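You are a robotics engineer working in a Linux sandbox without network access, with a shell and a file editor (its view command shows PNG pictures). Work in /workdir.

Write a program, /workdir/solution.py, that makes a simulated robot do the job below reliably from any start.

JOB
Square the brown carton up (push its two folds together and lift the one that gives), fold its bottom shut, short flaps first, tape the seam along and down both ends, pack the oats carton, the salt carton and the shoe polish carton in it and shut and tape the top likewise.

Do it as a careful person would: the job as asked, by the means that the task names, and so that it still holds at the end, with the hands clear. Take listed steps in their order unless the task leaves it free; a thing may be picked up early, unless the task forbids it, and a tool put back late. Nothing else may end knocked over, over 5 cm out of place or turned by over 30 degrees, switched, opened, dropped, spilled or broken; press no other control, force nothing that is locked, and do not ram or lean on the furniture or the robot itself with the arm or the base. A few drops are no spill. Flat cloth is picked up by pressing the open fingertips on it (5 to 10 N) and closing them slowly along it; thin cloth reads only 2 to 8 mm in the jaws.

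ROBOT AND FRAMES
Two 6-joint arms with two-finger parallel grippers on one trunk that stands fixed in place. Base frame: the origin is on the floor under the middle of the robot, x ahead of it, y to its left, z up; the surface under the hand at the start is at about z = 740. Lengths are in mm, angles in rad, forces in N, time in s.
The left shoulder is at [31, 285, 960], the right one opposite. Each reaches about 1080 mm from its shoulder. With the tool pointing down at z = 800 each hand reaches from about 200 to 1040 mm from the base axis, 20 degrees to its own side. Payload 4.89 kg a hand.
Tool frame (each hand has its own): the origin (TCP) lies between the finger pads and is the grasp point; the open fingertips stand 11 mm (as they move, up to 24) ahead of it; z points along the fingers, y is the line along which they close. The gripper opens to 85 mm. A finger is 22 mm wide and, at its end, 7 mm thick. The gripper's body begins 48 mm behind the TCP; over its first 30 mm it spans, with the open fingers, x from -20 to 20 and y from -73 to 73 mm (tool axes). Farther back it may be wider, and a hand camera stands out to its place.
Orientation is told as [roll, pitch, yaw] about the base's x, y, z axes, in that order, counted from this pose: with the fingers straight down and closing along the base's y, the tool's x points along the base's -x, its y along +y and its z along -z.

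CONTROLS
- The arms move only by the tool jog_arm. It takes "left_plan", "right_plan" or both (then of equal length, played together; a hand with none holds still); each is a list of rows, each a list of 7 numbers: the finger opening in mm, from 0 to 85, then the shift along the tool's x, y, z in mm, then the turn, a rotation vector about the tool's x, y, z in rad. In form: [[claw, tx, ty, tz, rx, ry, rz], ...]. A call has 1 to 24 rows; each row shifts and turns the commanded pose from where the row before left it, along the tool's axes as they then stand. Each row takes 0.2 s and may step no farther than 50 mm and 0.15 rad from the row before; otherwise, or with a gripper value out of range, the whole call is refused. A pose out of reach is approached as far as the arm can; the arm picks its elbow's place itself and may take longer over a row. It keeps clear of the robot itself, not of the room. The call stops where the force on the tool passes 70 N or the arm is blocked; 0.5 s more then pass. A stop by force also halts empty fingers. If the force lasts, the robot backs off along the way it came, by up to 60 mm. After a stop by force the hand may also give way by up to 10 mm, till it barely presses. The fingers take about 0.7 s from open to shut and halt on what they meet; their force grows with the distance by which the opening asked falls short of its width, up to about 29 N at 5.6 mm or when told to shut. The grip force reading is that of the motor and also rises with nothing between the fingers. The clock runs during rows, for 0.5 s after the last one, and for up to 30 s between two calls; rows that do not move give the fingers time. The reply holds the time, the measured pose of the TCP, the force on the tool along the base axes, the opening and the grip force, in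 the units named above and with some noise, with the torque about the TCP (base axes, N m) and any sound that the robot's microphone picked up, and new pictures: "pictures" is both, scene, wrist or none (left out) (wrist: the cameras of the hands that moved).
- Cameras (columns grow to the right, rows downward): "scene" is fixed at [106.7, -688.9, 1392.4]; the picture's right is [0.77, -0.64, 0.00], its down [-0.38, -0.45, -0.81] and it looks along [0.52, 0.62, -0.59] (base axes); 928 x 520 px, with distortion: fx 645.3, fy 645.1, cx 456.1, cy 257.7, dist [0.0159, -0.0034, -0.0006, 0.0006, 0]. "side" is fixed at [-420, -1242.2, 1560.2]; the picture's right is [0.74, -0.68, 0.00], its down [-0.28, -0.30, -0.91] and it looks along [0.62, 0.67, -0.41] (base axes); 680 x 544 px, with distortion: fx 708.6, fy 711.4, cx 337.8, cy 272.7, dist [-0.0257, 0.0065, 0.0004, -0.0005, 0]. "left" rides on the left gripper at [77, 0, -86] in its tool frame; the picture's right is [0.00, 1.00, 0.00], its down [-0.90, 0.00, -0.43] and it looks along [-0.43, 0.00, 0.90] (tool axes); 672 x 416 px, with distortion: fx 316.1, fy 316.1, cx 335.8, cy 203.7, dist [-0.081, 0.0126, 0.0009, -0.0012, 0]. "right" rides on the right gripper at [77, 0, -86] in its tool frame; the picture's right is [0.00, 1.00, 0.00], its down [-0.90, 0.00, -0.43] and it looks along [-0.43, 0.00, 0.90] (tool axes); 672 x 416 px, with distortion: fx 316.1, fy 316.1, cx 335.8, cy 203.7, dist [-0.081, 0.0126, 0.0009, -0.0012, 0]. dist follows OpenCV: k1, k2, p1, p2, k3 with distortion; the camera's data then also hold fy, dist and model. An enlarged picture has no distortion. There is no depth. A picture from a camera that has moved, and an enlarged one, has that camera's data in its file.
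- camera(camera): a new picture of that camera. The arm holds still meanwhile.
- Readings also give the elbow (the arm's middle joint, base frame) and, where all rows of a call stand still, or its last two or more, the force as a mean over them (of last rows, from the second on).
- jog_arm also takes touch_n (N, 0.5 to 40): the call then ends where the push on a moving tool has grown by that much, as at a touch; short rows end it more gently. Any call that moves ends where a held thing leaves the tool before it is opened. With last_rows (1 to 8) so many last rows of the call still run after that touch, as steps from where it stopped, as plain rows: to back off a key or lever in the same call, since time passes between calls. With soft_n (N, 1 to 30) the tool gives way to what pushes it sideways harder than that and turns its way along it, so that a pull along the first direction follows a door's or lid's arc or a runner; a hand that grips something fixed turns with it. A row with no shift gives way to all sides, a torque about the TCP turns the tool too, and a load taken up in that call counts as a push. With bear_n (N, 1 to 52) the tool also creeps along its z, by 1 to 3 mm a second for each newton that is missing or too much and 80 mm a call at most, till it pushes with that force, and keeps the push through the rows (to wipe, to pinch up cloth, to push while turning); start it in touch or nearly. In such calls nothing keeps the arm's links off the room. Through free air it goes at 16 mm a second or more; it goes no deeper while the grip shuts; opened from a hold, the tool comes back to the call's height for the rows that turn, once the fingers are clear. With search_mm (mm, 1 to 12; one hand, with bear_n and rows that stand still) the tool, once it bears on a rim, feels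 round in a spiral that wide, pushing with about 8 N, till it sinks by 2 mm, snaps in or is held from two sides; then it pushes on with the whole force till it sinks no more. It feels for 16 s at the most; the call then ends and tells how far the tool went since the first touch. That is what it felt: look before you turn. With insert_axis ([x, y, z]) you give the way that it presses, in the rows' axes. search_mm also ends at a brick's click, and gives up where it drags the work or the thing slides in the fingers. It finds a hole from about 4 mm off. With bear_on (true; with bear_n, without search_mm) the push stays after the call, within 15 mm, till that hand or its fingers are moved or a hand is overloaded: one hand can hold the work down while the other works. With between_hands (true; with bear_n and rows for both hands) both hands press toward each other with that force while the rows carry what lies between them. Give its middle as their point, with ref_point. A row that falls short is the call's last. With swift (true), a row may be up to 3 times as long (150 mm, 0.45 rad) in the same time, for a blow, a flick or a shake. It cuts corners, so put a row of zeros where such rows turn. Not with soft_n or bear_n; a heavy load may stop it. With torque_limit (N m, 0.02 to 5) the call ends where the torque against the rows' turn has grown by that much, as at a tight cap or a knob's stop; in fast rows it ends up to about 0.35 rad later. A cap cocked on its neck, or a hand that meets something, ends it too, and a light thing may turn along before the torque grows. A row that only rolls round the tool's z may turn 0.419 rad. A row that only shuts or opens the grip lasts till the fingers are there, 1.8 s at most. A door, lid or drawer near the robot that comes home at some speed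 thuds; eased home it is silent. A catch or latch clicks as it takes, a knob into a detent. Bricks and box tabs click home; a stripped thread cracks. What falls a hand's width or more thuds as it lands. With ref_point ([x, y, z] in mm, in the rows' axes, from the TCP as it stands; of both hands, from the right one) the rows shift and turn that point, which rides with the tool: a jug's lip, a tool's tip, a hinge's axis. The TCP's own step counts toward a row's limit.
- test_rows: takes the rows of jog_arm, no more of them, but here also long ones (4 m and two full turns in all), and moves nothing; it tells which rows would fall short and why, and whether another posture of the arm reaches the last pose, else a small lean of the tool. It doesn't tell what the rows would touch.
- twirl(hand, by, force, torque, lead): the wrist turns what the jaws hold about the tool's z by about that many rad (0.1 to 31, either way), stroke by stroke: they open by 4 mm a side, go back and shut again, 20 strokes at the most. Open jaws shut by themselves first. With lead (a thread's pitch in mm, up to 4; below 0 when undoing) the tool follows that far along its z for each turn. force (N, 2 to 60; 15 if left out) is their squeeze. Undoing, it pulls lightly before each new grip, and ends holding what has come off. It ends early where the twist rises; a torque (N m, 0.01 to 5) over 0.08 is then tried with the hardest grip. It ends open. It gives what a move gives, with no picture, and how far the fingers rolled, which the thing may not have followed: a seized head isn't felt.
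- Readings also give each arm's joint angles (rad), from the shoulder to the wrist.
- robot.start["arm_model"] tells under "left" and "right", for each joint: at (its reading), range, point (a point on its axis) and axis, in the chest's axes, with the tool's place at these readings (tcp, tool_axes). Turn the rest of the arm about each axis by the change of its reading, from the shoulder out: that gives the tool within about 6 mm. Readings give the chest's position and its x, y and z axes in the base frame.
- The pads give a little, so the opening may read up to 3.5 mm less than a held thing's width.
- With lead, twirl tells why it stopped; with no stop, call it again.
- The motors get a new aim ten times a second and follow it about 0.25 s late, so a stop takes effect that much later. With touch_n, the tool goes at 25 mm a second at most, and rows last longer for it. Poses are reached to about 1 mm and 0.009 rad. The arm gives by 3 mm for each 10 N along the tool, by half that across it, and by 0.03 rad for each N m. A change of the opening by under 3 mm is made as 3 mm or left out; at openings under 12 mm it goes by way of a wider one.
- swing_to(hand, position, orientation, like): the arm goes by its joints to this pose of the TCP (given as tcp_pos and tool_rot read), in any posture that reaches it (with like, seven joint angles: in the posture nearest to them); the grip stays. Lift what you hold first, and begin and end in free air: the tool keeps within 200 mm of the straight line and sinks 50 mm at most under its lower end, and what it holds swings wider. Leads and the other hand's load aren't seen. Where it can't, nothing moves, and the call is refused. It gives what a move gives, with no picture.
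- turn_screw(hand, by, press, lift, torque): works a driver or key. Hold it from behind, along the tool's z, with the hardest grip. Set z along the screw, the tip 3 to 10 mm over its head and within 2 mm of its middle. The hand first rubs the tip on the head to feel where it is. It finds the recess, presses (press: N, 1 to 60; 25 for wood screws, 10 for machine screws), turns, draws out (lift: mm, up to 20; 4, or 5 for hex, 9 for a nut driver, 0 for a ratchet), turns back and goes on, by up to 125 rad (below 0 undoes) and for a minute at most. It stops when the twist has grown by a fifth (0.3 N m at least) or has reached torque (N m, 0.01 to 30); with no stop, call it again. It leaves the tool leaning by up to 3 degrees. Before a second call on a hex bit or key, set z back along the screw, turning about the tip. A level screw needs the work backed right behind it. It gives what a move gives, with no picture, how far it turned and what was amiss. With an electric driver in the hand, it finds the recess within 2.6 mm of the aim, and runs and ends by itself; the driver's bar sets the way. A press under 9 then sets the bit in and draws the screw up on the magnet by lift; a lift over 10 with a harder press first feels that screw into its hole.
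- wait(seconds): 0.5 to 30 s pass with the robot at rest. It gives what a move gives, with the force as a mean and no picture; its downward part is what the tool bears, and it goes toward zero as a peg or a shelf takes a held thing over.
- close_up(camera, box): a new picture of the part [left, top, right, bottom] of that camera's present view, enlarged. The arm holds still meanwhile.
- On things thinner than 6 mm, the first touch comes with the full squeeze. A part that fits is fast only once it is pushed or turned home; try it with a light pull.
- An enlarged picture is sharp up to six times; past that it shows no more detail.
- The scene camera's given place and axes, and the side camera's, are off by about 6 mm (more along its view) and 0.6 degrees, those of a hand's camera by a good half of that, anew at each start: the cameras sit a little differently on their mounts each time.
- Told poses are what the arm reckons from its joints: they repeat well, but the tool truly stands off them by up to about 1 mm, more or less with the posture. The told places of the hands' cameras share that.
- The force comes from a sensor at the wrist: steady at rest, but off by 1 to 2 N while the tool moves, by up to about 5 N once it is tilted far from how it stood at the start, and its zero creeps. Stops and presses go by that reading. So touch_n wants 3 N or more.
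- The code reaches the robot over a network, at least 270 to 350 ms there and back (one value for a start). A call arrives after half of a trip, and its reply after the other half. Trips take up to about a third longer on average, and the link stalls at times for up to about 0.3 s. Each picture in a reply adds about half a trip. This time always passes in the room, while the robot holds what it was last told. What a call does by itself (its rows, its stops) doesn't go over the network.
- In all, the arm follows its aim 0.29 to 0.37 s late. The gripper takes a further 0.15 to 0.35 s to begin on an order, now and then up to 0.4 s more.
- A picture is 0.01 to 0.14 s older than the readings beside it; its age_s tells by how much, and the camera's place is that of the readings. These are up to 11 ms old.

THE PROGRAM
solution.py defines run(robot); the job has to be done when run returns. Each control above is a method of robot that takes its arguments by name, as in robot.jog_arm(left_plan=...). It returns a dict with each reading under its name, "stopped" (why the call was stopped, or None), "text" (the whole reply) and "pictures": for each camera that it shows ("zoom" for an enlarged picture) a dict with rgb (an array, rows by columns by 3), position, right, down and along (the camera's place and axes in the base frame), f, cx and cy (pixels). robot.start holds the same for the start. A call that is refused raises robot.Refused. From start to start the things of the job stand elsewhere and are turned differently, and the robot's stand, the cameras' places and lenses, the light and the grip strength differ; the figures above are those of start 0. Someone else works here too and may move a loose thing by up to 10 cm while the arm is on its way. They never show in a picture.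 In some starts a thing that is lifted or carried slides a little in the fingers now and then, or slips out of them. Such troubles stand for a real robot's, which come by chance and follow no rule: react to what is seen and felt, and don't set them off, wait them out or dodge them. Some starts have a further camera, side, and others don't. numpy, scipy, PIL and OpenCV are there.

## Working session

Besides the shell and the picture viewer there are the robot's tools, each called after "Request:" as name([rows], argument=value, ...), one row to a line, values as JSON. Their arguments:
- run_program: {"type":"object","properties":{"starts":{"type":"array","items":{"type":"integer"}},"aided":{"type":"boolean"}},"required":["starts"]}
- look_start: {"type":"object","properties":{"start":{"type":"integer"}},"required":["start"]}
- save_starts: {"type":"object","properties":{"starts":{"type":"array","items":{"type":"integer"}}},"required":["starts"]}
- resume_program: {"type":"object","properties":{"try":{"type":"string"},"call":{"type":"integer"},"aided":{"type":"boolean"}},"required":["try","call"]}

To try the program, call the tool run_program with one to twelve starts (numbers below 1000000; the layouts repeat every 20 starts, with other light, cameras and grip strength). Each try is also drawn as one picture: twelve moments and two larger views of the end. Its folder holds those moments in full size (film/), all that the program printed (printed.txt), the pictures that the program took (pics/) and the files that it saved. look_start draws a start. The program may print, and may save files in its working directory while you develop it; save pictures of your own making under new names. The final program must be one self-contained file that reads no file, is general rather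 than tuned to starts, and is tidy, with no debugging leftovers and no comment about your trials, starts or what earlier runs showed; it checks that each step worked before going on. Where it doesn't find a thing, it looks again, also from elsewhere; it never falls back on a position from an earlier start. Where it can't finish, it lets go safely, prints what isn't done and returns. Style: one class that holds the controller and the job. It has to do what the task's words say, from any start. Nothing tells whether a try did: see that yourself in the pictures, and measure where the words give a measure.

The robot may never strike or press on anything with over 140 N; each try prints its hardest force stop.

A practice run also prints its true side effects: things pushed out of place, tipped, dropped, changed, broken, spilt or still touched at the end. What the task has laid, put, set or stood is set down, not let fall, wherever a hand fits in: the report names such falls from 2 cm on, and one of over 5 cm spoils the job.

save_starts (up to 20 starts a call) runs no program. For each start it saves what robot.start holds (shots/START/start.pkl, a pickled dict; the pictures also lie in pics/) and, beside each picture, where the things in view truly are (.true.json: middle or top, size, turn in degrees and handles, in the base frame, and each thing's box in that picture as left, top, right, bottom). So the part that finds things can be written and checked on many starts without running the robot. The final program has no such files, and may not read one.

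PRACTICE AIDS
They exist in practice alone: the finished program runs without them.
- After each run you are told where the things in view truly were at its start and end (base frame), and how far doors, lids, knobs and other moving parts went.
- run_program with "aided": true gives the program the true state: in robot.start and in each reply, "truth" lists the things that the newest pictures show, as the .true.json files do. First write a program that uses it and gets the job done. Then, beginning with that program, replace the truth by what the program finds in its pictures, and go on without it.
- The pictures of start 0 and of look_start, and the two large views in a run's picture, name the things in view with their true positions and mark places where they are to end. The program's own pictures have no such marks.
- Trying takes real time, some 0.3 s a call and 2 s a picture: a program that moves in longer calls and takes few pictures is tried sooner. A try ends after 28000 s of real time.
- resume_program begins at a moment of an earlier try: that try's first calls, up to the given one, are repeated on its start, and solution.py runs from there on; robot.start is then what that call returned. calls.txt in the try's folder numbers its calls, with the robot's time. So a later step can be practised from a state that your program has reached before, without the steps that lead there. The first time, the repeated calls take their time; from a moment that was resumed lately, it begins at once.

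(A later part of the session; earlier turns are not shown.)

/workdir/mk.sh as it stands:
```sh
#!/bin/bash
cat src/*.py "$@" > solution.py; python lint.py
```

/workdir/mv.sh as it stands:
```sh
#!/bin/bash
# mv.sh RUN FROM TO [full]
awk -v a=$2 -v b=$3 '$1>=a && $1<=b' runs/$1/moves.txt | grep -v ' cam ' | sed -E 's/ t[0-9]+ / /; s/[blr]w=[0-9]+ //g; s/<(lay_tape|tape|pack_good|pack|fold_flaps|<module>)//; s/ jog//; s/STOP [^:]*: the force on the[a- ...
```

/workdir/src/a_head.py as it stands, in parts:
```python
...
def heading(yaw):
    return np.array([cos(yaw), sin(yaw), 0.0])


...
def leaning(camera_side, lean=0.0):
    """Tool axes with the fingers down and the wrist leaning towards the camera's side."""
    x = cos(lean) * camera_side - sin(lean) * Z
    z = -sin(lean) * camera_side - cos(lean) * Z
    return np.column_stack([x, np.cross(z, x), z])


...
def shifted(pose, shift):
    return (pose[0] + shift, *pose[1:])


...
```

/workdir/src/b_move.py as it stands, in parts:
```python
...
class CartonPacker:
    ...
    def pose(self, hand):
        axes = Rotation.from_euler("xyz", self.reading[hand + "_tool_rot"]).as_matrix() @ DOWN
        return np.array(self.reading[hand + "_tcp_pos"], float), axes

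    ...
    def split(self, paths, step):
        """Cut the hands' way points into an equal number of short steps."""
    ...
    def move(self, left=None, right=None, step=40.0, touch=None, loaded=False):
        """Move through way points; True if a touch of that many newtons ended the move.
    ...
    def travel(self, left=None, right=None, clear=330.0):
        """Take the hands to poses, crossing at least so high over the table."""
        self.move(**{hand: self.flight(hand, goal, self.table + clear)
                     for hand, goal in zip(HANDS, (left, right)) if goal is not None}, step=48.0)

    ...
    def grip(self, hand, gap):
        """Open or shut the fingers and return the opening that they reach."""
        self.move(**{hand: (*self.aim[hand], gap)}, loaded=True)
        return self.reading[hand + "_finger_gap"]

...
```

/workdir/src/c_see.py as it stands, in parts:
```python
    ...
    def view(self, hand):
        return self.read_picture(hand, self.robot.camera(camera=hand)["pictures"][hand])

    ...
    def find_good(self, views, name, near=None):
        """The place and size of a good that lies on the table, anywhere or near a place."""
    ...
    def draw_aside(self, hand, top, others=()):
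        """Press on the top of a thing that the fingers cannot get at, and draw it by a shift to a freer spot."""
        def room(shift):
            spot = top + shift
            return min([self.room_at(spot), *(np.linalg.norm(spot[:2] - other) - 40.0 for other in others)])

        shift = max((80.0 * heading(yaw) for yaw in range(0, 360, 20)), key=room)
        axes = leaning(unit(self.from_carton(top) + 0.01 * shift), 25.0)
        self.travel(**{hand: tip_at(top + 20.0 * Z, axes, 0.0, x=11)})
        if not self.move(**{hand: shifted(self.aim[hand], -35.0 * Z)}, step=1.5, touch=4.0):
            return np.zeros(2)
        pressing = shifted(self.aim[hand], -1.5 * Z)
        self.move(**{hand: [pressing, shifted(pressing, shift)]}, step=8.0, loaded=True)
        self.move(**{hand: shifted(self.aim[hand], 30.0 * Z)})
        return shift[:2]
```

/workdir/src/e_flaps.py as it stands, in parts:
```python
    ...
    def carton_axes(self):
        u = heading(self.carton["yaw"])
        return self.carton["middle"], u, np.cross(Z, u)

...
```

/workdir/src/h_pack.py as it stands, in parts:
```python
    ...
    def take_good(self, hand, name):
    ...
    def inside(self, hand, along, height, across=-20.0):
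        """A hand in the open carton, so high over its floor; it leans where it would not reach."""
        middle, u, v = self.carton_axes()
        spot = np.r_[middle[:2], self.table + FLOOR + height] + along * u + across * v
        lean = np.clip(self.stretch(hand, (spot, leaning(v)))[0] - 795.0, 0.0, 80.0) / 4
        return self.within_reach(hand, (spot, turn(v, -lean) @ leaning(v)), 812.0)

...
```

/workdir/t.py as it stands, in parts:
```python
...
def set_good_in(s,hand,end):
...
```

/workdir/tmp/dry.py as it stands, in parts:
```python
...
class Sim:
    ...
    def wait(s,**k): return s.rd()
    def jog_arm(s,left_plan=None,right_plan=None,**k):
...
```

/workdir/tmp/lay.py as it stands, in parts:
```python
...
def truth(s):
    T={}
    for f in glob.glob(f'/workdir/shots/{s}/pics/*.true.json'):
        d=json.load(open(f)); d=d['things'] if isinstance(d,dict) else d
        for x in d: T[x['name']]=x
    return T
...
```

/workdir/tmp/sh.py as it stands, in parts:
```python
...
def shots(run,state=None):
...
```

Request:
resume_program(try="055_start139", call=168, aided=true)

```text
start 139: the program ran to its end; ended at 879 s after 167 calls; force stops 0; side effects: none; picture: runs/057_start139/film.png
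truly, at the start (base frame, mm): brown carton middle [492.0, -179.0, 742.0], turned -71.0 degrees; oats carton middle [741.0, 93.0, 760.0], turned -122.0 degrees; brown carton inside top [450.0, -194.0, 828.0], turned -71.0 degrees; salt carton middle [520.0, 45.0, 758.0], turned -39.0 degrees; shoe polish carton middle [452.0, 145.0, 755.0], turned -16.0 degrees; brown carton back wall middle [548.0, -340.0, 752.0], turned to 178.0 degrees (shut 90.0, open 0.0); brown carton back top flap middle [637.0, -309.0, 752.0], turned to 0.0 degrees (shut 90.0, open 0.0); brown carton right wall middle [560.0, -373.0, 745.0], turned to 2.0 degrees (shut 90.0, open 0.0); brown carton right top flap middle [645.0, -343.0, 745.0], turned to -0.0 degrees (shut 90.0, open 0.0); seven tile middle [610.0, 360.0, 777.0], turned -90.0 degrees; brown carton back bottom flap middle [460.0, -371.0, 752.0], turned to 0.0 degrees (shut 90.0, open 0.0); brown carton right bottom flap middle [475.0, -402.0, 745.0], turned to -0.0 degrees (shut 90.0, open 0.0); eight tile middle [540.0, 360.0, 777.0], turned -90.0 degrees; brown carton front top flap middle [581.0, -148.0, 742.0], turned to 0.0 degrees (shut 90.0, open 0.0); six tile middle [610.0, 410.0, 777.0], turned -90.0 degrees; brown carton left wall middle [481.0, -146.0, 749.0], turned to 2.0 degrees (shut 90.0, open 0.0)
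truly, at the end (base frame, mm): brown carton middle [612.0, -127.0, 792.0], turned -44.0 degrees; oats carton middle [485.0, -128.0, 767.0], turned 46.0 degrees; brown carton inside top [551.0, -189.0, 748.0], turned -44.0 degrees; salt carton middle [583.0, -143.0, 765.0], turned 136.0 degrees; shoe polish carton middle [555.0, -215.0, 769.0], turned 46.0 degrees; brown carton back top flap middle [511.0, -230.0, 875.0], turned to 42.2 degrees (shut 90.0, open 0.0); brown carton left top flap middle [495.0, -134.0, 841.0], turned to 87.0 degrees (shut 90.0, open 0.0); brown carton front top flap middle [591.0, -148.0, 874.0], turned to 43.8 degrees (shut 90.0, open 0.0); brown carton left wall middle [464.0, -104.0, 792.0], turned to 89.7 degrees (shut 90.0, open 0.0); brown carton back wall middle [491.0, -251.0, 792.0], turned to 90.3 degrees (shut 90.0, open 0.0); brown carton right top flap middle [607.0, -244.0, 842.0], turned to 86.9 degrees (shut 90.0, open 0.0); brown carton left bottom flap middle [495.0, -134.0, 745.0], turned to 89.7 degrees (shut 90.0, open 0.0); brown carton right wall middle [638.0, -274.0, 792.0], turned to 89.7 degrees (shut 90.0, open 0.0)
truly, parts that move: brown carton back wall turns from 90 (shut) to 0 (open) degrees: 178 at the start, 50.2 to 178 on the way, 90.3 at the end; brown carton back top flap turns from 90 (shut) to 0 (open) degrees: 0 at the start, -0.6 to 87.1 on the way, 42.2 at the end; brown carton right wall turns from 90 (shut) to 0 (open) degrees: 2 at the start, 2 to 129.8 on the way, 89.7 at the end; brown carton right top flap turns from 90 (shut) to 0 (open) degrees: -0 at the start, -0 to 98.1 on the way, 86.9 at the end; brown carton back bottom flap turns from 90 (shut) to 0 (open) degrees: 0 at the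 start, 0 to 90.3 on the way, 90 at the end; brown carton right bottom flap turns from 90 (shut) to 0 (open) degrees: -0 at the start, -0 to 96.4 on the way, 89.7 at the end; brown carton front top flap turns from 90 (shut) to 0 (open) degrees: 0 at the start, -1.2 to 88.1 on the way, 43.8 at the end; brown carton left wall turns from 90 (shut) to 0 (open) degrees: 2 at the start, 2 to 129.8 on the way, 89.7 at the end

 183 drop off 1 oats u-62 v332 z20 t0 [183 set_good_in<pack_good: test] [196 travel<set_good_in: a held thing left the fingers] 
 237 drop off -17 salt u-63 v53 z95 t90 [237 set_good_in<pack_good: test] 
 259 drop off 1 shoe u-216 v61 z26 t90 [259 set_good_in<pack_good: test] 309; 
 salt u-63 v53 z95 t90 | oats u-84 v-1 z27 t180 | shoe u0 v5 z30 t90
309; 335;
```

Request:
resume_program(try="055_start123", call=171, aided=true)

```text
start 123: the program ran to its end; ended at 718 s after 108 calls; force stops 0; side effects: order oats was dropped, not set down; order salt was dropped, not set down; oats carton was let fall 21 cm into its place; salt carton was let fall 21 cm into its place; picture: runs/058_start123/film.png
truly, at the start (base frame, mm): brown carton middle [529.0, -165.0, 742.0], turned -58.0 degrees; oats carton middle [839.0, 87.0, 760.0], turned 120.0 degrees; brown carton inside top [492.0, -189.0, 828.0], turned -58.0 degrees; salt carton middle [660.0, 174.0, 758.0], turned 149.0 degrees; shoe polish carton middle [675.0, 75.0, 755.0], turned -161.0 degrees; brown carton back wall middle [620.0, -308.0, 752.0], turned to 178.0 degrees (shut 90.0, open 0.0); brown carton back bottom flap middle [541.0, -359.0, 752.0], turned to 0.0 degrees (shut 90.0, open 0.0); brown carton left top flap middle [587.0, -87.0, 749.0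], turned to 0.0 degrees (shut 90.0, open 0.0); brown carton right wall middle [639.0, -338.0, 745.0], turned to 2.0 degrees (shut 90.0, open 0.0); brown carton back top flap middle [699.0, -258.0, 752.0], turned to 0.0 degrees (shut 90.0, open 0.0); brown carton right bottom flap middle [563.0, -386.0, 745.0], turned to -0.0 degrees (shut 90.0, open 0.0); brown carton right top flap middle [715.0, -290.0, 745.0], turned to -0.0 degrees (shut 90.0, open 0.0); brown carton left wall middle [511.0, -135.0, 749.0], turned to 2.0 degrees (shut 90.0, open 0.0); brown carton front top flap middle [609.0, -115.0, 742.0], turned to 0.0 degrees (shut 90.0, open 0.0); brown carton front bottom flap middle [450.0, -215.0, 742.0], turned to 0.0 degrees (shut 90.0, open 0.0); brown carton left bottom flap middle [435.0, -183.0, 749.0], turned to 0.0 degrees (shut 90.0, open 0.0)
truly, at the end (base frame, mm): brown carton middle [649.0, -117.0, 792.0], turned -42.0 degrees; oats carton middle [609.0, -209.0, 774.0], turned -122.0 degrees; brown carton inside top [591.0, -182.0, 748.0], turned -42.0 degrees; salt carton middle [565.0, -106.0, 773.0], turned 148.0 degrees; shoe polish carton middle [588.0, -186.0, 815.0], turned 48.0 degrees; brown carton back top flap middle [554.0, -226.0, 875.0], turned to 42.2 degrees (shut 90.0, open 0.0); brown carton left top flap middle [533.0, -130.0, 841.0], turned to 87.0 degrees (shut 90.0, open 0.0); brown carton front top flap middle [629.0, -139.0, 874.0], turned to 43.3 degrees (shut 90.0, open 0.0); brown carton left wall middle [501.0, -101.0, 792.0], turned to 89.6 degrees (shut 90.0, open 0.0); brown carton back wall middle [534.0, -247.0, 792.0], turned to 90.4 degrees (shut 90.0, open 0.0); brown carton right top flap middle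 [650.0, -235.0, 841.0], turned to 87.0 degrees (shut 90.0, open 0.0); brown carton left bottom flap middle [533.0, -130.0, 745.0], turned to 89.7 degrees (shut 90.0, open 0.0); brown carton right wall middle [683.0, -263.0, 792.0], turned to 89.6 degrees (shut 90.0, open 0.0)
truly, parts that move: brown carton back wall turns from 90 (shut) to 0 (open) degrees: 178 at the start, 50.7 to 178 on the way, 90.4 at the end; brown carton back bottom flap turns from 90 (shut) to 0 (open) degrees: 0 at the start, 0 to 90.3 on the way, 90 at the end; brown carton left top flap turns from 90 (shut) to 0 (open) degrees: 0 at the start, 0 to 95.8 on the way, 87 at the end; brown carton right wall turns from 90 (shut) to 0 (open) degrees: 2 at the start, 2 to 129.3 on the way, 89.6 at the end; brown carton back top flap turns from 90 (shut) to 0 (open) degrees: 0 at the start, -0.3 to 87.3 on the way, 42.2 at the end; brown carton right bottom flap turns from 90 (shut) to 0 (open) degrees: -0 at the start, -0 to 97.8 on the way, 89.7 at the end; brown carton right top flap turns from 90 (shut) to 0 (open) degrees: -0 at the start, -0 to 97.4 on the way, 87 at the end; brown carton left wall turns from 90 (shut) to 0 (open) degrees: 2 at the start, 2 to 129.3 on the way, 89.6 at the end

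 185 drop off -24 oats u27 v-18 z34 t96 [185 set_good_in<pack_good: test] 
 201 drop off -17 salt u-71 v32 z33 t90 [201 set_good_in<pack_good: test] 
 223 drop off 5 shoe u-33 v168 z15 t180 [223 set_good_in<pack_good: test] 253; 
 salt u-70 v39 z33 t90 | oats u30 v-11 z34 t96 | shoe u-1 v-6 z75 t173
253; 279;
```

```bash
cd /workdir; ./mv.sh 056_start135 226 263 | sed -E 's/ c\[[^]]*\] y-?[0-9.]+//' | cut -c1-120; ./mv.sh 057_start139 195 197 | cut -c1-200; python - <<'E'
import cv2,glob,numpy as np
f=sorted(glob.glob('runs/056_start135/pics/*.png'))
print(len(f),[x[-14:] for x in f[-10:]])
cv2.imwrite('tmp/m.png',np.vstack([np.hstack([cv2.imread(x) for x in g]) for g in (f[-9:-6],f[-3:])]))
E
```

```text
226 wai set_good_in mean l[-0.3 1.2 0.9] r[0.3 0.9 0. ] 
228 travel<look_inside | l[620 -272 1008] F[-0.4 0.3 0.3] g85/0 
230 travel<look | r[475 -416 1157] F[0.3 1.2 -0.4] g85/0 
231 see upright [633.1 -256.6 793. ] y-44.1 sh90 [0.4 0.5 5.5 -3.4] met 0.94 | 
232 travel<look_inside | l[620 -270 1010] F[-0.8 0.5 0.2] g85/0 
234 travel<look | l[630 -106 1026] F[-0.3 1.2 -0.1] g85/0 
236 travel<draw_aside | l[651 -87 822] F[-0.9 1.1 -0.4] g0/22 
237 draw_aside<draw_aside | l[652 -88 818] F[-0.4 0.5 0.4] g0/22 TOUCH [628.5 -258.5 793. ] y-45.0 
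238 draw_aside<draw_aside | l[727 -115 817] F[-0.9 1.2 -0.9] g0/22 
239 draw_aside<draw_aside | l[727 -115 847] F[-0.8 0.5 -0.7] g0/22 
240 travel<look | l[706 -95 1025] F[-0.5 0.4 0.1] g85/0 
242 travel<draw_aside | l[653 -88 822] F[-0.7 1.1 -0.4] g0/29 
243 draw_aside<draw_aside | l[653 -88 818] F[-0.2 1.2 0.7] g0/29 TOUCH [628.5 -258.5 793. ] y-45.0 
244 draw_aside<draw_aside | l[732 -89 817] F[-0.7 0.9 -0.6] g0/29 
245 draw_aside<draw_aside | l[732 -88 846] F[-1.1 1.2 -0.8] g0/29 
246 travel<look | l[712 -69 1026] F[-0.7 0.7 0.7] g85/0 
248 travel<draw_aside | l[651 -89 822] F[-0.2 0.8 0. ] g0/29 
249 draw_aside<draw_aside | l[651 -89 818] F[-0.9 0.9 0.8] g0/29 TOUCH [628.5 -258.5 793. ] y-45.0 
250 draw_aside<draw_aside | l[731 -90 816] F[-0.2 1. -0.6] g0/29 
251 draw_aside<draw_aside | l[731 -90 846] F[-1.4 1.1 -0.9] g0/29 
252 travel<look | l[712 -69 1025] F[-0.5 0.7 -0.1] g85/0 
254 travel<draw_aside | l[652 -90 823] F[-0.7 1. -0.4] g0/28 
255 draw_aside<draw_aside | l[652 -90 818] F[-0.5 1.1 0.8] g0/27 TOUCH [628.5 -258.5 793. ] y-45.0 
256 draw_aside<draw_aside | l[732 -89 816] F[-0.7 1. -0.5] g0/28 
257 draw_aside<draw_aside | l[732 -89 846] F[-0.4 1.3 -0.6] g0/28 
258 travel<look | l[711 -69 1026] F[-0.1 0.7 0.4] g85/0 
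260 travel<look | l[732 -62 1025] F[0.5 0.6 1.1] g85/0 
262 travel<look | l[697 -83 1102] F[-0.5 0.6 -0.4] g85/0 
195 grip<grip_good | l[698 34 767] F[-0.4 0.5 2.6] g53/6 c[549. -191. 793.] y-44.0 @oats[685 28 760 -156 180]
196 travel<set_good_in | l[693 30 995] F[-1.4 0.8 0. ] g50/0 STOP row 6 (left hand): the held thing left the tool heard=thud
197 travel<look_inside | l[538 -204 1009] F[-0.7 0.9 -0.1] g85/0 
27 ['s/271_left.png', '/273_right.png', 's/275_left.png', 's/277_left.png', 's/284_left.png', 's/290_left.png', 's/297_left.png', 's/303_left.png', 's/305_left.png', 's/307_left.png']
```

View /workdir/tmp/m.png

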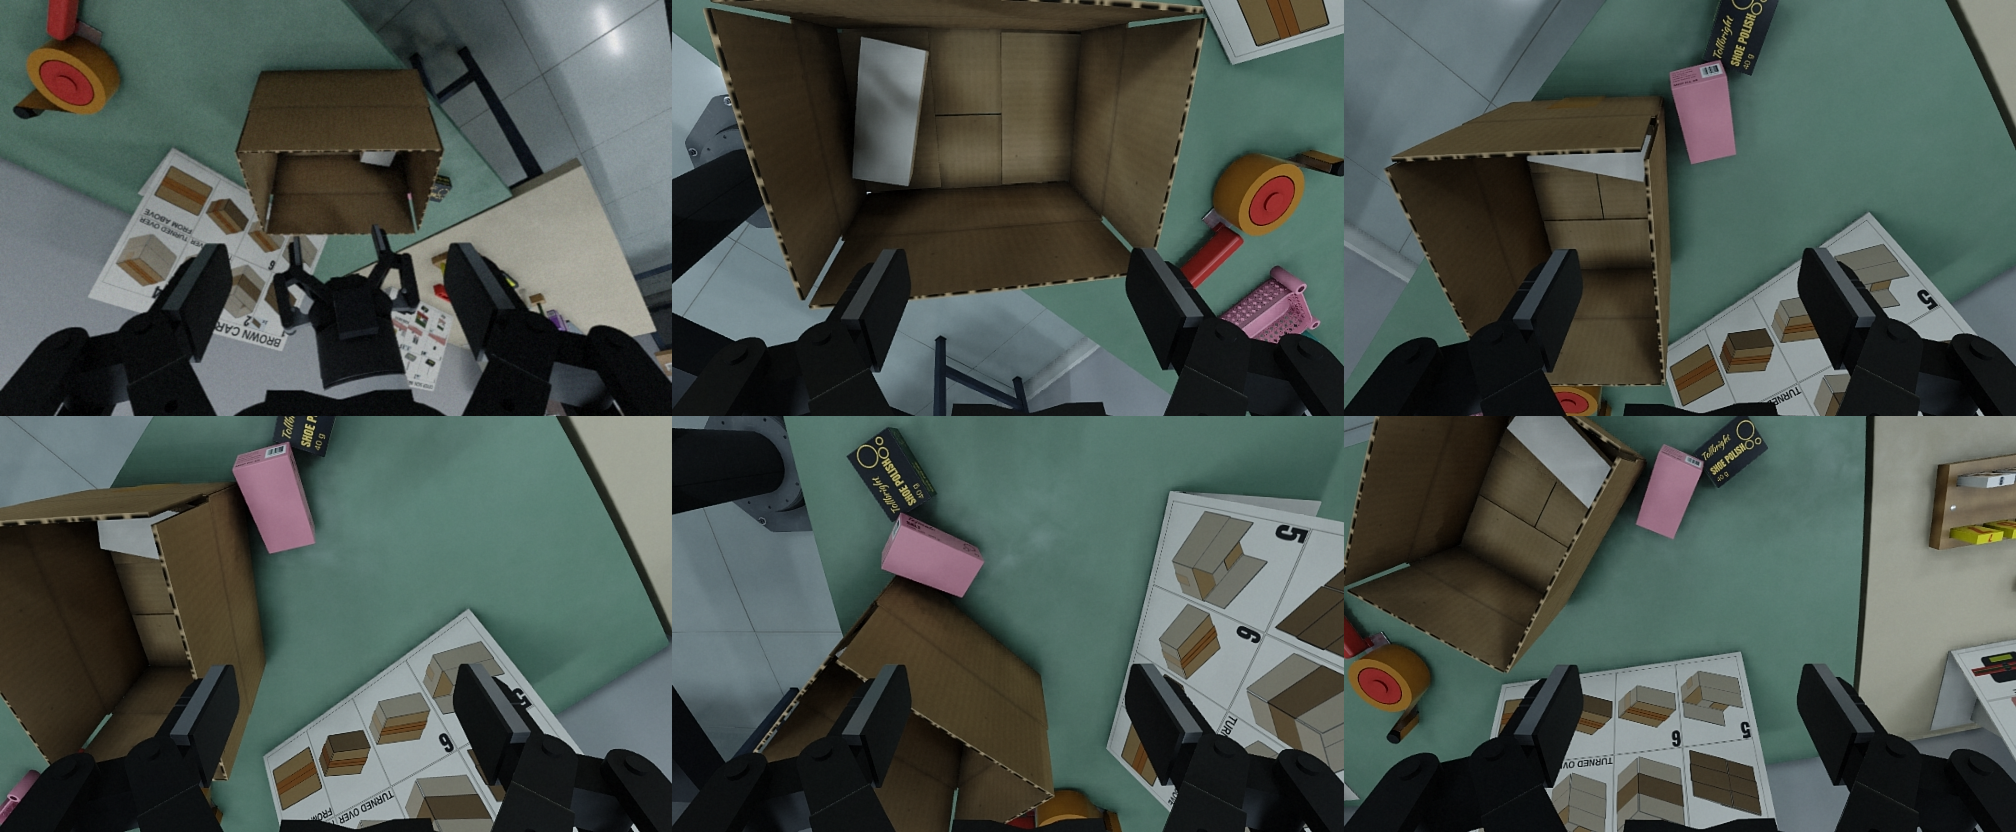

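```bash
cd /workdir && cat > solution.py <<'E'
def run(robot):
    r=robot.wait(seconds=1.0); print(r['left_tcp_pos'],r['left_finger_gap'],r['left_grip_force'],[ (t['name'],t['centre']) for t in r.get('truth',[]) if 'salt' in t['name']])
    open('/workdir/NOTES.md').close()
E
grep -n "^19[4-6]" runs/049_start122/calls.txt | cut -c1-120; ./mv.sh 049_start122 194 196 | cut -c1-200
```

```text
194:194 535.4 s jog_arm
195:195 537.7 s jog_arm
196:196 543.5 s jog_arm
194 grip<grip_good | l[624 216 767] F[-0.2 0.4 0.2] g52/18 y-45.0 
195 travel<set_good_in | l[623 174 995] F[0.4 0.9 0.1] g47/0 STOP row 8 (left hand): the held thing left the tool c[600.5 -180.5 792.5] y-45.0 heard=thud @salt[617 200 75
196 travel<look_inside | l[590 -179 1010] F[-0.4 0.5 -0.4] g85/0 c[600. -181. 793.] y-45.0 
```

Request:
resume_program(try="049_start122", call=195, aided=true)

```text
start 122: the program ran to its end; ended at 540 s after 1 calls; force stops 0; side effects: none; picture: runs/059_start122/film.png
truly, at the start (base frame, mm): brown carton middle [611.0, -37.0, 742.0], turned -103.0 degrees; oats carton middle [796.0, 183.0, 760.0], turned -124.0 degrees; brown carton inside top [567.0, -27.0, 828.0], turned -103.0 degrees; salt carton middle [617.0, 203.0, 758.0], turned 56.0 degrees; shoe polish carton middle [464.0, 182.0, 755.0], turned -113.0 degrees; brown carton back top flap middle [664.0, -224.0, 752.0], turned to 0.0 degrees (shut 90.0, open 0.0); brown carton back wall middle [572.0, -203.0, 752.0], turned to 178.0 degrees (shut 90.0, open 0.0); eight tile middle [590.0, 460.0, 777.0], turned -90.0 degrees; seven tile middle [660.0, 460.0, 777.0], turned -90.0 degrees; brown carton back bottom flap middle [481.0, -181.0, 752.0], turned to 0.0 degrees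 (shut 90.0, open 0.0); leaflet middle [924.0, -145.0, 873.0], turned -96.0 degrees; brown carton right bottom flap middle [477.0, -217.0, 745.0], turned to -0.0 degrees (shut 90.0, open 0.0); three tile middle [590.0, 510.0, 777.0], turned -90.0 degrees; six tile middle [660.0, 510.0, 777.0], turned -90.0 degrees; red tape gun middle [642.0, -481.0, 769.0], turned -4.0 degrees; brown carton front top flap middle [702.0, -58.0, 742.0], turned to 0.0 degrees (shut 90.0, open 0.0)
truly, at the end (base frame, mm): brown carton middle [662.0, -119.0, 792.0], turned -45.0 degrees; oats carton middle [546.0, -121.0, 767.0], turned 34.0 degrees; brown carton inside top [600.0, -181.0, 748.0], turned -45.0 degrees; salt carton middle [617.0, 200.0, 758.0], turned 51.0 degrees; shoe polish carton middle [464.0, 182.0, 755.0], turned -113.0 degrees; brown carton back top flap middle [540.0, -241.0, 887.0], turned to 0.9 degrees (shut 90.0, open 0.0); brown carton left top flap middle [514.0, -94.0, 883.0], turned to -0.0 degrees (shut 90.0, open 0.0); brown carton front top flap middle [662.0, -119.0, 886.0], turned to 0.3 degrees (shut 90.0, open 0.0); brown carton left wall middle [514.0, -95.0, 793.0], turned to 89.9 degrees (shut 90.0, open 0.0); eight tile middle [590.0, 460.0, 777.0], turned -90.0 degrees; seven tile middle [660.0, 460.0, 777.0], turned -90.0 degrees; brown carton right top flap middle [687.0, -267.0, 883.0], turned to -0.0 degrees (shut 90.0, open 0.0); brown carton back wall middle [539.0, -242.0, 793.0], turned to 90.1 degrees (shut 90.0, open 0.0); brown carton left bottom flap middle [545.0, -125.0, 746.0], turned to 89.7 degrees (shut 90.0, open 0.0); three tile middle [590.0, 510.0, 777.0], turned -90.0 degrees; six tile middle [660.0, 510.0, 777.0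], turned -90.0 degrees
truly, parts that move: brown carton back top flap turns from 90 (shut) to 0 (open) degrees: 0 at the start, -0.5 to 1.2 on the way, 0.9 at the end; brown carton back wall turns from 90 (shut) to 0 (open) degrees: 178 at the start, 50.7 to 178 on the way, 90.1 at the end; brown carton back bottom flap turns from 90 (shut) to 0 (open) degrees: 0 at the start, 0 to 90.3 on the way, 89.8 at the end; brown carton right bottom flap turns from 90 (shut) to 0 (open) degrees: -0 at the start, -0 to 96.8 on the way, 89.7 at the end; brown carton front top flap turns from 90 (shut) to 0 (open) degrees: 0 at the start, 0 to 1.3 on the way, 0.3 at the end; brown carton left bottom flap turns from 90 (shut) to 0 (open) degrees: 0 at the start, 0 to 96.4 on the way, 89.7 at the end; brown carton front bottom flap turns from 90 (shut) to 0 (open) degrees: 0 at the start, -0.6 to 90.3 on the way, 89.9 at the end; brown carton left wall turns from 90 (shut) to 0 (open) degrees: 2 at the start, 2 to 129.3 on the way, 89.9 at the end
[622.6, 173.7, 995.3] 46.8 0.1 [('salt carton', [617.0, 200.0, 758.0])]
```

```bash
cd /workdir; cat tmp/gv.py | head -40; cat tmp/sh.py | head -20; ls tmp/*.py; grep -h "travel<set_good_in" runs/055_start135/moves.txt | cut -c1-80
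```

```text
from sh import *
def true_rest(t):
    h=np.array(t['handles'][0]); c=np.array(t['centre'])
    k=0 if t['tilt']<35 else 1 if t['tilt']>145 else 3 if c[2]>815 else 2 if h[2]>766 and c[2]>780 else 4
    d=c-h; yaw=np.degrees(np.arctan2(d[1],d[0]))+(-10.3,10.3,0,0,0)[k]
    return k,np.r_[h[:2]+114*GUN_RESTS[k][0][0,0]*heading(yaw)[:2],yaw]
def sets():
    for run,st,pairs in (('051_start134','049_start134/state63.pkl',((78,80),(87,89),(105,107),(135,137))),
      ('052_start134','049_start134/state63.pkl',((111,113),(121,123),(237,239),(246,248),(255,257),(269,271),(279,281),(288,290),(297,299),(305,307),(78,),(86,),(135,),(161,),(169,),(202,),(65,))),
      ('045_start108','042_start108/state63.pkl',((81,84),(116,119),(151,154),(164,168)))):
        p,V=shots(run,st)
        for pr in pairs:
            t=[V[n]['truth'].get('red tape gun') for n in pr]; t=[x for x in t if x]
            yield p,run[:3],pr,[V[n] for n in pr],true_rest(t[0])
"""offline: load shots.pkl of a run + a state pickle"""
import sys; sys.path[:0]=['/workdir/tmp']
from vt import *
def shots(run,state=None):
    D=pickle.load(open(f'/workdir/runs/{run}/shots.pkl','rb'))
    st=pickle.load(open('/workdir/shots/0/start.pkl','rb'))
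    p=CartonPacker(Fake(st))
    if state: p.__dict__.update(pickle.load(open('/workdir/runs/'+state,'rb')))
    V={}
    for h,pic,rd,tr,n in D:
        p.reading=rd; v=p.read_picture(h,pic); v['rgb']=pic['rgb']; v['reading']=rd
        if isinstance(tr,dict): tr=tr['things']
        v['truth']={x['name']:x for x in tr or []}; V[n]=v
    return p,V
tmp/a.py
tmp/col.py
tmp/dry.py
tmp/g.py
tmp/gv.py
tmp/k.py
tmp/k1.py
tmp/k2.py
tmp/lay.py
tmp/mont.py
tmp/moved.py
tmp/o.py
tmp/sh.py
tmp/slide.py
tmp/t1.py
tmp/t2.py
tmp/t3.py
tmp/t_drops.py
tmp/t_full.py
tmp/t_gdrop.py
tmp/ut.py
tmp/vt.py
tmp/vt2.py
tmp/vt3.py
tmp/vt4.py
tmp/vt5.py
tmp/x.py
181 jog travel<set_good_in | l[ 656 -138  995] F[ 0.1  1.5 -1.3] g52/9 c[ 630.5 
182 jog travel<set_good_in | l[ 595 -245  994] F[-0.3  1.6 -1. ] g52/9 c[ 630.5 
207 jog travel<set_good_in | l[ 648 -134  996] F[-0.8  1.3 -1.2] g52/22 c[ 629. 
208 jog travel<set_good_in | l[ 646 -296  994] F[-1.   0.7 -1.3] g52/21 c[ 629. 
238 jog travel<set_good_in | l[ 622 -269  994] F[-0.6  0.2 -0.2] g52/22 c[ 630. 
```

```bash
cd /workdir && python - <<'E'
def sub(f,a,b):
    s=open(f).read(); assert s.count(a)==1,(f,a,s.count(a)); open(f,'w').write(s.replace(a,b))
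sub('src/c_see.py','''        pressing = shifted(self.aim[hand], -1.5 * Z)
        self.move(**{hand: [pressing, shifted(pressing, shift)]}, step=8.0, loaded=True)
        self.move(**{hand: shifted(self.aim[hand], 30.0 * Z)})
''','''        stroke = 4 * [self.aim[hand]] + [shifted(self.aim[hand], shift)]
        rows = self.rows(hand, self.split({hand: stroke}, 4.2)[hand])
        self.reading = self.robot.jog_arm(**{hand + "_plan": rows}, bear_n=5.0)
        self.aim[hand] = self.pose(hand)
        self.move(**{hand: shifted(self.aim[hand], 30.0 * Z)})
''')
E
cat > tmp/t_gdrop2.py <<'E'
TRUTH=True
def tg(p,n):
    t=p.robot.truth.get(n+' carton'); m,u,v=p.carton_axes()
    c=np.array(t['centre'],float); return '%s u%d v%d z%d t%d'%(n[:4],(c-m)@u,(c-m)@v,c[2]-740,t['tilt'])
def drops(s):
    rng=np.random.default_rng(int(s.carton['middle'][0]*10)+SEED); hand='left'; m,u,v=s.carton_axes()
    for name in NAMES:
        s.take_good(hand,name)
        for kind in KINDS:
            if kind=='on':
                o=min((g for n,g in s.goods.items() if n!=name),key=lambda g:np.linalg.norm(g[:2]-m[:2])); at=np.r_[o[:2],0]+rng.uniform(25,55)*heading(rng.uniform(0,360))
            else:
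                at=m+(rng.uniform(-110,0)*u+(88+rng.uniform(30,55))*v if rng.random()<.6 else -(124+rng.uniform(30,55))*u+rng.uniform(20,88)*v)
            at[2]=s.table+253
            s.travel(left=(at,leaning(heading(rng.uniform(60,200)))),clear=255.); s.held[hand]=None; s.grip(hand,85); s.robot.wait(seconds=1); s.view(hand)
            print('\n%d %s'%(s.robot.n,kind),tg(s,name),end=' '); s.goods[name][:2]=at[:2]
            s.take_good(hand,name); print('ok',s.robot.n,end=' ')
        s.set_good_in(hand,{'oats':-1,'salt':1}.get(name,0)); s.move(left=[s.inside(hand,0.,h) for h in (110.,245.)],step=20.); del s.goods[name]
STEPS=[drops]
RESUME=['055_start135/state170','055_start139/state168','055_start123/state171','055_start130/state171','055_start120/state166','055_start127/state164']
E
(cat tmp/t_gdrop2.py; echo "SEED=0; NAMES=['oats','salt']; KINDS=['on','wall','on','wall']") > t.py; ./mk.sh dev.py t.py
cat > tmp/fg.py <<'E'
from sh import *
p,V=shots('056_start135','055_start135/state170.pkl')
def scores(p,views,name,near):
    o=[]; f=p.fit_good
    def g(*a):
        r=f(*a); o.append('%s m%.2f'%(np.int32(r[0][:3]),r[1])); return r
    p.fit_good=g; r=p.find_good(views,name,near); del p.fit_good; return (None if r is None else np.int32(r[:3])),o
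for n in V:
    if n>233: print(n,*scores(p,[V[n]],'salt',np.r_[700,-90.]),V[n]['truth']['salt carton']['centre'])
E
cd tmp && python fg.py
```

```text
235 [650 -87 141] ['[650 -87 141] m0.36', '[620 -41  96] m0.26', '[ 670 -100  144] m0.18'] [645.0, -90.0, 773.0]
241 [651 -88 146] ['[651 -88 146] m0.54', '[624 -51  90] m0.19', '[616 -89  54] m0.20'] [645.0, -90.0, 773.0]
247 [651 -89 146] ['[651 -89 146] m0.38', '[621 -52  85] m0.26', '[618 -87  46] m0.24'] [645.0, -90.0, 773.0]
253 [651 -89 146] ['[651 -89 146] m0.39', '[622 -52  90] m0.17', '[617 -87  47] m0.22'] [645.0, -90.0, 773.0]
259 None ['[644 -85 148] m0.43', '[624 -48 100] m0.17', '[ 678 -107  146] m0.12'] [645.0, -90.0, 773.0]
261 None ['[647 -92 163] m0.28', '[618 -18 118] m0.32', '[650 -94 154] m0.34'] [645.0, -90.0, 773.0]
263 [644 -83 147] ['[644 -83 147] m0.44', '[625 -49 108] m0.34', '[615 -16 118] m0.51'] [645.0, -90.0, 773.0]
```

Request:
resume_program(try="055_start120", call=166, aided=true)

```text
start 120: the program ran to its end; ended at 892 s after 170 calls; force stops 0; side effects: order oats broken; picture: runs/060_start120/film.png
truly, at the start (base frame, mm): brown carton middle [553.0, -139.0, 742.0], turned -83.0 degrees; oats carton middle [715.0, 93.0, 760.0], turned 119.0 degrees; brown carton inside top [509.0, -145.0, 828.0], turned -83.0 degrees; salt carton middle [513.0, 136.0, 758.0], turned -109.0 degrees; shoe polish carton middle [421.0, 36.0, 755.0], turned -93.0 degrees; brown carton back wall middle [574.0, -308.0, 752.0], turned to 178.0 degrees (shut 90.0, open 0.0); brown carton right wall middle [579.0, -343.0, 745.0], turned to 2.0 degrees (shut 90.0, open 0.0); brown carton back top flap middle [668.0, -296.0, 752.0], turned to 0.0 degrees (shut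 90.0, open 0.0); brown carton right top flap middle [668.0, -331.0, 745.0], turned to -0.0 degrees (shut 90.0, open 0.0); brown carton back bottom flap middle [481.0, -319.0, 752.0], turned to 0.0 degrees (shut 90.0, open 0.0); brown carton right bottom flap middle [490.0, -354.0, 745.0], turned to -0.0 degrees (shut 90.0, open 0.0); seven tile middle [610.0, 360.0, 777.0], turned -90.0 degrees; leaflet middle [835.0, -231.0, 873.0], turned -89.0 degrees; brown carton front top flap middle [646.0, -127.0, 742.0], turned to 0.0 degrees (shut 90.0, open 0.0); brown carton left wall middle [549.0, -104.0, 749.0], turned to 2.0 degrees (shut 90.0, open 0.0); brown carton front bottom flap middle [460.0, -151.0, 742.0], turned to 0.0 degrees (shut 90.0, open 0.0)
truly, at the end (base frame, mm): brown carton middle [595.0, -199.0, 792.0], turned -43.0 degrees; oats carton middle [514.0, -241.0, 772.0], turned -134.0 degrees; brown carton inside top [536.0, -263.0, 748.0], turned -43.0 degrees; salt carton middle [566.0, -290.0, 765.0], turned -134.0 degrees; shoe polish carton middle [419.0, 40.0, 755.0], turned -97.0 degrees; brown carton back top flap middle [478.0, -326.0, 887.0], turned to 1.1 degrees (shut 90.0, open 0.0); brown carton front top flap middle [595.0, -199.0, 886.0], turned to -0.1 degrees (shut 90.0, open 0.0); brown carton right top flap middle [625.0, -346.0, 883.0], turned to -0.0 degrees (shut 90.0, open 0.0); brown carton left top flap middle [448.0, -180.0, 883.0], turned to 1.1 degrees (shut 90.0, open 0.0); brown carton back wall middle [477.0, -326.0, 793.0], turned to 90.2 degrees (shut 90.0, open 0.0); brown carton right wall middle [625.0, -346.0, 793.0], turned to 89.8 degrees (shut 90.0, open 0.0); brown carton left wall middle [447.0, -180.0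, 793.0], turned to 89.8 degrees (shut 90.0, open 0.0); brown carton back bottom flap middle [506.0, -295.0, 742.0], turned to 89.8 degrees (shut 90.0, open 0.0); brown carton front bottom flap middle [566.0, -231.0, 742.0], turned to 89.9 degrees (shut 90.0, open 0.0); brown carton right bottom flap middle [593.0, -317.0, 746.0], turned to 89.7 degrees (shut 90.0, open 0.0); brown carton left bottom flap middle [478.0, -209.0, 746.0], turned to 89.7 degrees (shut 90.0, open 0.0)
truly, parts that move: brown carton back wall turns from 90 (shut) to 0 (open) degrees: 178 at the start, 50.3 to 178 on the way, 90.2 at the end; brown carton right wall turns from 90 (shut) to 0 (open) degrees: 2 at the start, 2 to 129.7 on the way, 89.8 at the end; brown carton back top flap turns from 90 (shut) to 0 (open) degrees: 0 at the start, -0.1 to 1.3 on the way, 1.1 at the end; brown carton right top flap turns from 90 (shut) to 0 (open) degrees: -0 at the start, -0 to -0 on the way, -0 at the end; brown carton back bottom flap turns from 90 (shut) to 0 (open) degrees: 0 at the start, 0 to 90.3 on the way, 89.8 at the end; brown carton right bottom flap turns from 90 (shut) to 0 (open) degrees: -0 at the start, -0 to 96.8 on the way, 89.7 at the end; brown carton front top flap turns from 90 (shut) to 0 (open) degrees: 0 at the start, -0.1 to 1.2 on the way, -0.1 at the end; brown carton left wall turns from 90 (shut) to 0 (open) degrees: 2 at the start, 2 to 129.7 on the way, 89.8 at the end

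176 on oats u-350 v165 z41 t20 ok 182 
186 wall oats u-26 v208 z20 t180 ok 193 
198 on oats u-236 v76 z39 t163 [206 aside] [212 aside] ok 223 
228 wall oats u-178 v28 z26 t90 [230 aside] ok 248 
267 on salt u-168 v188 z18 t180 ok 279 
283 wall salt u-229 v36 z18 t0 ok 289 
293 on salt u-326 v203 z35 t22 ok 305 
309 wall salt u-34 v136 z18 t0 [311 aside] ok 328 336;
```

Request:
resume_program(try="055_start127", call=164, aided=true)

```text
start 127: the program ran to its end; ended at 534 s after 40 calls; force stops 1, the hardest at 70 N; side effects: order oats broken; order oats was dropped, not set down; oats carton was let fall 19 cm into its place; picture: runs/061_start127/film.png
truly, at the start (base frame, mm): brown carton middle [645.0, -80.0, 742.0], turned -90.0 degrees; oats carton middle [693.0, 189.0, 760.0], turned -106.0 degrees; brown carton inside top [600.0, -80.0, 828.0], turned -90.0 degrees; salt carton middle [531.0, 269.0, 758.0], turned -70.0 degrees; shoe polish carton middle [530.0, 133.0, 755.0], turned 98.0 degrees; eight tile middle [640.0, 460.0, 777.0], turned -90.0 degrees; seven tile middle [710.0, 460.0, 777.0], turned -90.0 degrees; three tile middle [640.0, 510.0, 777.0], turned -90.0 degrees; six tile middle [710.0, 510.0, 777.0], turned -90.0 degrees; brown carton back bottom flap middle [551.0, -250.0, 752.0], turned to 0.0 degrees (shut 90.0, open 0.0); brown carton right bottom flap middle [555.0, -285.0, 745.0], turned to -0.0 degrees (shut 90.0, open 0.0); zero tile middle [640.0, 560.0, 777.0], turned -90.0 degrees; brown carton back wall middle [645.0, -250.0, 752.0], turned to 178.0 degrees (shut 90.0, open 0.0); five tile middle [710.0, 560.0, 777.0], turned -90.0 degrees; brown carton right wall middle [645.0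, -285.0, 745.0], turned to 2.0 degrees (shut 90.0, open 0.0); brown carton front bottom flap middle [551.0, -80.0, 742.0], turned to 0.0 degrees (shut 90.0, open 0.0)
truly, at the end (base frame, mm): brown carton middle [662.0, -118.0, 792.0], turned -45.0 degrees; oats carton middle [676.0, -52.0, 804.0], turned -149.0 degrees; brown carton inside top [601.0, -179.0, 748.0], turned -45.0 degrees; salt carton middle [531.0, 269.0, 758.0], turned -70.0 degrees; shoe polish carton middle [530.0, 133.0, 755.0], turned 98.0 degrees; brown carton front top flap middle [661.0, -118.0, 886.0], turned to 1.4 degrees (shut 90.0, open 0.0); brown carton left top flap middle [515.0, -93.0, 883.0], turned to -0.0 degrees (shut 90.0, open 0.0); brown carton front bottom flap middle [631.0, -148.0, 742.0], turned to 89.9 degrees (shut 90.0, open 0.0); brown carton right top flap middle [687.0, -265.0, 883.0], turned to -0.0 degrees (shut 90.0, open 0.0); brown carton left wall middle [515.0, -93.0, 793.0], turned to 89.8 degrees (shut 90.0, open 0.0); brown carton left bottom flap middle [545.0, -124.0, 746.0], turned to 89.7 degrees (shut 90.0, open 0.0); brown carton right wall middle [687.0, -266.0, 793.0], turned to 89.8 degrees (shut 90.0, open 0.0); brown carton right bottom flap middle [656.0, -235.0, 746.0], turned to 89.7 degrees (shut 90.0, open 0.0); brown carton back top flap middle [540.0, -240.0, 887.0], turned to 0.9 degrees (shut 90.0, open 0.0); brown carton back bottom flap middle [570.0, -210.0, 742.0], turned to 89.9 degrees (shut 90.0, open 0.0); brown carton back wall middle [540.0, -241.0, 793.0], turned to 90.2 degrees (shut 90.0, open 0.0)
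truly, parts that move: brown carton back bottom flap turns from 90 (shut) to 0 (open) degrees: 0 at the start, 0 to 90.3 on the way, 89.9 at the end; brown carton right bottom flap turns from 90 (shut) to 0 (open) degrees: -0 at the start, -0 to 96.8 on the way, 89.7 at the end; brown carton back wall turns from 90 (shut) to 0 (open) degrees: 178 at the start, 50.3 to 178 on the way, 90.2 at the end; brown carton right wall turns from 90 (shut) to 0 (open) degrees: 2 at the start, 2 to 129.7 on the way, 89.8 at the end; brown carton front bottom flap turns from 90 (shut) to 0 (open) degrees: 0 at the start, -0.6 to 90.3 on the way, 89.9 at the end; brown carton left bottom flap turns from 90 (shut) to 0 (open) degrees: 0 at the start, 0 to 97.1 on the way, 89.7 at the end; brown carton left wall turns from 90 (shut) to 0 (open) degrees: 2 at the start, 2 to 129.7 on the way, 89.8 at the end; brown carton left top flap turns from 90 (shut) to 0 (open) degrees: 0 at the start, 0 to 0 on the way, -0 at the end

175 on oats u-293 v206 z54 t3 [187 aside] ok 197 
201 wall oats u-38 v142 z65 t90 [203 aside] [204 travel<draw_aside: an arm was stopped: stopped in row 19 (left hand): the force on the tool passed its limit ] FAILED ['drops', 'take_good', 'draw_aside', 'draw_aside', 'travel', 'move']
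```

```bash
cd /workdir && ./mv.sh 060_start120 167 256 | sed -E 's/ c\[[^]]*\] y-?[0-9.]+//; s/ y-[0-9.]+ / /' | grep -v "travel<look\|wai" | cut -c1-130
```

```text
169 travel<take_good | l[719 81 826] F[-0.3 0.2 -0.6] g74/0 
170 take_good<drops | l[720 81 769] F[-0.3 -0.4 0.1] g74/0 
172 grip<grip_good | l[720 81 768] F[0.1 0.1 1.9] g52/9 @oats[712 92 760 119 0]
173 travel<drops | l[401 64 994] F[0. 0.9 -2.1] g52/8 @oats[402 77 986 83 0]
174 grip<drops | l[401 64 994] F[0. 0.6 -0.8] g85/0 heard=thud @oats[404 103 781 87 20]
179 travel<take_good | l[402 91 827] F[-0.5 -0.3 -0.6] g74/0 
180 take_good<drops | l[402 93 768] F[-0.1 0. 1.8] g74/0 
182 grip<grip_good | l[403 92 770] F[1. -0.1 5. ] g57/25 @oats[400 105 781 84 19]
183 travel<drops | l[618 -151 991] F[-0.4 0.4 -2.3] g56/20 @oats[606 -158 1002 -164 19]
184 grip<drops | l[618 -151 991] F[-0.7 0.5 -0.9] g85/0 heard=thud @oats[669 -88 760 43 180]
189 travel<take_good | l[679 -78 827] F[-0.5 0.2 1.1] g74/0 
190 take_good<drops | l[679 -77 768] F[-0.4 0.1 -0.2] g74/0 
192 grip<grip_good | l[679 -77 768] F[-0.6 -0.2 0.2] g50/0 
193 grip<grip_good | l[679 -77 768] F[-1. 0.3 2.9] g42/30 
194 travel<drops | l[440 0 996] F[-0.6 -0.7 -1.6] g42/27 @oats[439 14 987 -104 179]
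195 travel<drops | l[426 1 993] F[0.4 0. -1. ] g42/27 @oats[427 15 986 -112 180]
196 grip<drops | l[426 2 994] F[0.1 -0.5 -0.1] g85/0 heard=thud @oats[426 -40 779 -128 163] @shoe[423 37 755 -96 0]
201 travel<take_good | l[445 -35 827] F[-0.5 0. 0.1] g74/0 
202 take_good<drops | l[446 -35 785] F[0.3 -0.8 1.5] g74/0 TOUCH [536. -263. 793.] 
203 grip<let_go | l[446 -35 785] F[0.1 -0.3 1.1] g74/0 
204 let_go<take_good | l[445 -35 845] F[-0.6 0.2 -0.2] g74/0 
207 travel<draw_aside | l[434 -42 827] F[-0.5 -0.2 0.2] g0/35 
208 draw_aside<draw_aside | l[434 -42 826] F[0.3 -0.1 0.2] g0/36 TOUCH [536. -263. 793.] 
209 draw_aside<draw_aside | l[523 -51 796] F[-0.6 -0.5 -0.5] g0/36 @oats[436 -37 760 -136 180]
210 draw_aside<draw_aside | l[523 -52 826] F[-0.4 -0.1 -0.3] g0/35 
213 travel<draw_aside | l[438 -37 826] F[0.3 0.1 0. ] g0/36 
214 draw_aside<draw_aside | l[438 -37 806] F[-0.3 -0.7 0.6] g0/34 TOUCH [536. -263. 793.] 
215 draw_aside<draw_aside | l[518 -36 806] F[-1.7 -1.3 0.6] g0/34 @oats[502 -39 759 -139 180]
216 draw_aside<draw_aside | l[518 -36 835] F[-0.2 -0.3 -1.2] g0/35 
219 travel<take_good | l[517 -36 827] F[-0.4 0. 0.1] g74/0 
220 take_good<drops | l[518 -36 768] F[0.3 0.3 0.3] g74/0 
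222 grip<grip_good | l[518 -36 768] F[0.4 0.5 0.1] g50/0 
223 grip<grip_good | l[517 -36 768] F[-0.5 0.1 -0.4] g42/30 @oats[504 -42 760 -139 180]
224 travel<drops | l[471 -88 996] F[-0.3 0. -2.2] g42/30 @oats[473 -75 988 94 180]
225 travel<drops | l[467 -93 993] F[0. 0.5 -0.9] g42/30 @oats[471 -80 985 87 180]
226 grip<drops | l[467 -93 993] F[-0.2 0.9 0. ] g85/0 heard=thud @oats[435 -115 766 55 90]
231 travel<draw_aside | l[441 -119 827] F[1.1 -0.4 -0.6] g0/27 
232 draw_aside<draw_aside | l[441 -119 812] F[0.4 -0.8 0.1] g0/34 TOUCH [536. -263. 793.] 
233 draw_aside<draw_aside | l[484 -53 810] F[-2. -2.8 7.1] g0/34 @oats[477 -49 765 55 90]
234 draw_aside<draw_aside | l[484 -52 836] F[-0.1 -0.4 -0.8] g0/27 
237 travel<take_good | l[480 -37 828] F[-0.5 0.2 0.3] g74/0 
238 take_good<drops | l[480 -36 767] F[0.4 -0.3 0.1] g74/0 
240 grip<let_go | l[480 -36 767] F[0.4 -0.3 0.2] g74/0 
241 let_go<take_good | l[479 -36 826] F[0. -0.8 -0.4] g74/0 
244 travel<take_good | l[484 -38 827] F[0. 0.4 0.2] g74/0 
245 take_good<drops | l[484 -38 767] F[0. -0.6 0.6] g74/0 
247 grip<grip_good | l[484 -38 768] F[-0.1 -0.6 0.6] g50/0 
248 grip<grip_good | l[484 -38 768] F[-0.1 -1.6 3.2] g38/12 @oats[478 -49 766 64 90]
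249 travel<set_good_in | l[497 -180 995] F[-0.2 -0.3 -1.9] g38/11 @oats[492 -169 993 -70 90]
250 travel<set_good_in | l[503 -247 994] F[0.4 0.3 -1.3] g38/12 @oats[511 -238 992 -133 90]
251 set_good_in<drops | l[504 -247 874] F[-0.1 -0.9 -1.3] g38/12 @oats[511 -238 872 -133 90]
252 set_good_in<drops | l[503 -246 824] F[-0.4 -0.5 0.1] g38/12 @oats[511 -237 822 -133 90]
253 feel_down<set_good_in | l[503 -247 788] F[-0.3 -0.2 -1.6] g38/12 @oats[511 -238 786 -133 90]
254 feel_down<set_good_in | l[503 -246 775] F[-0.1 -1.6 0.5] g38/12 TOUCH [536. -263. 793.] @oats[511 -237 773 -133 90]
255 grip<let_go | l[503 -246 775] F[-0.2 -1.1 0.3] g52/0 @oats[514 -240 773 -134 81]
256 let_go<set_good_in | l[503 -246 830] F[-0.4 -0.4 -1. ] g52/0 
```

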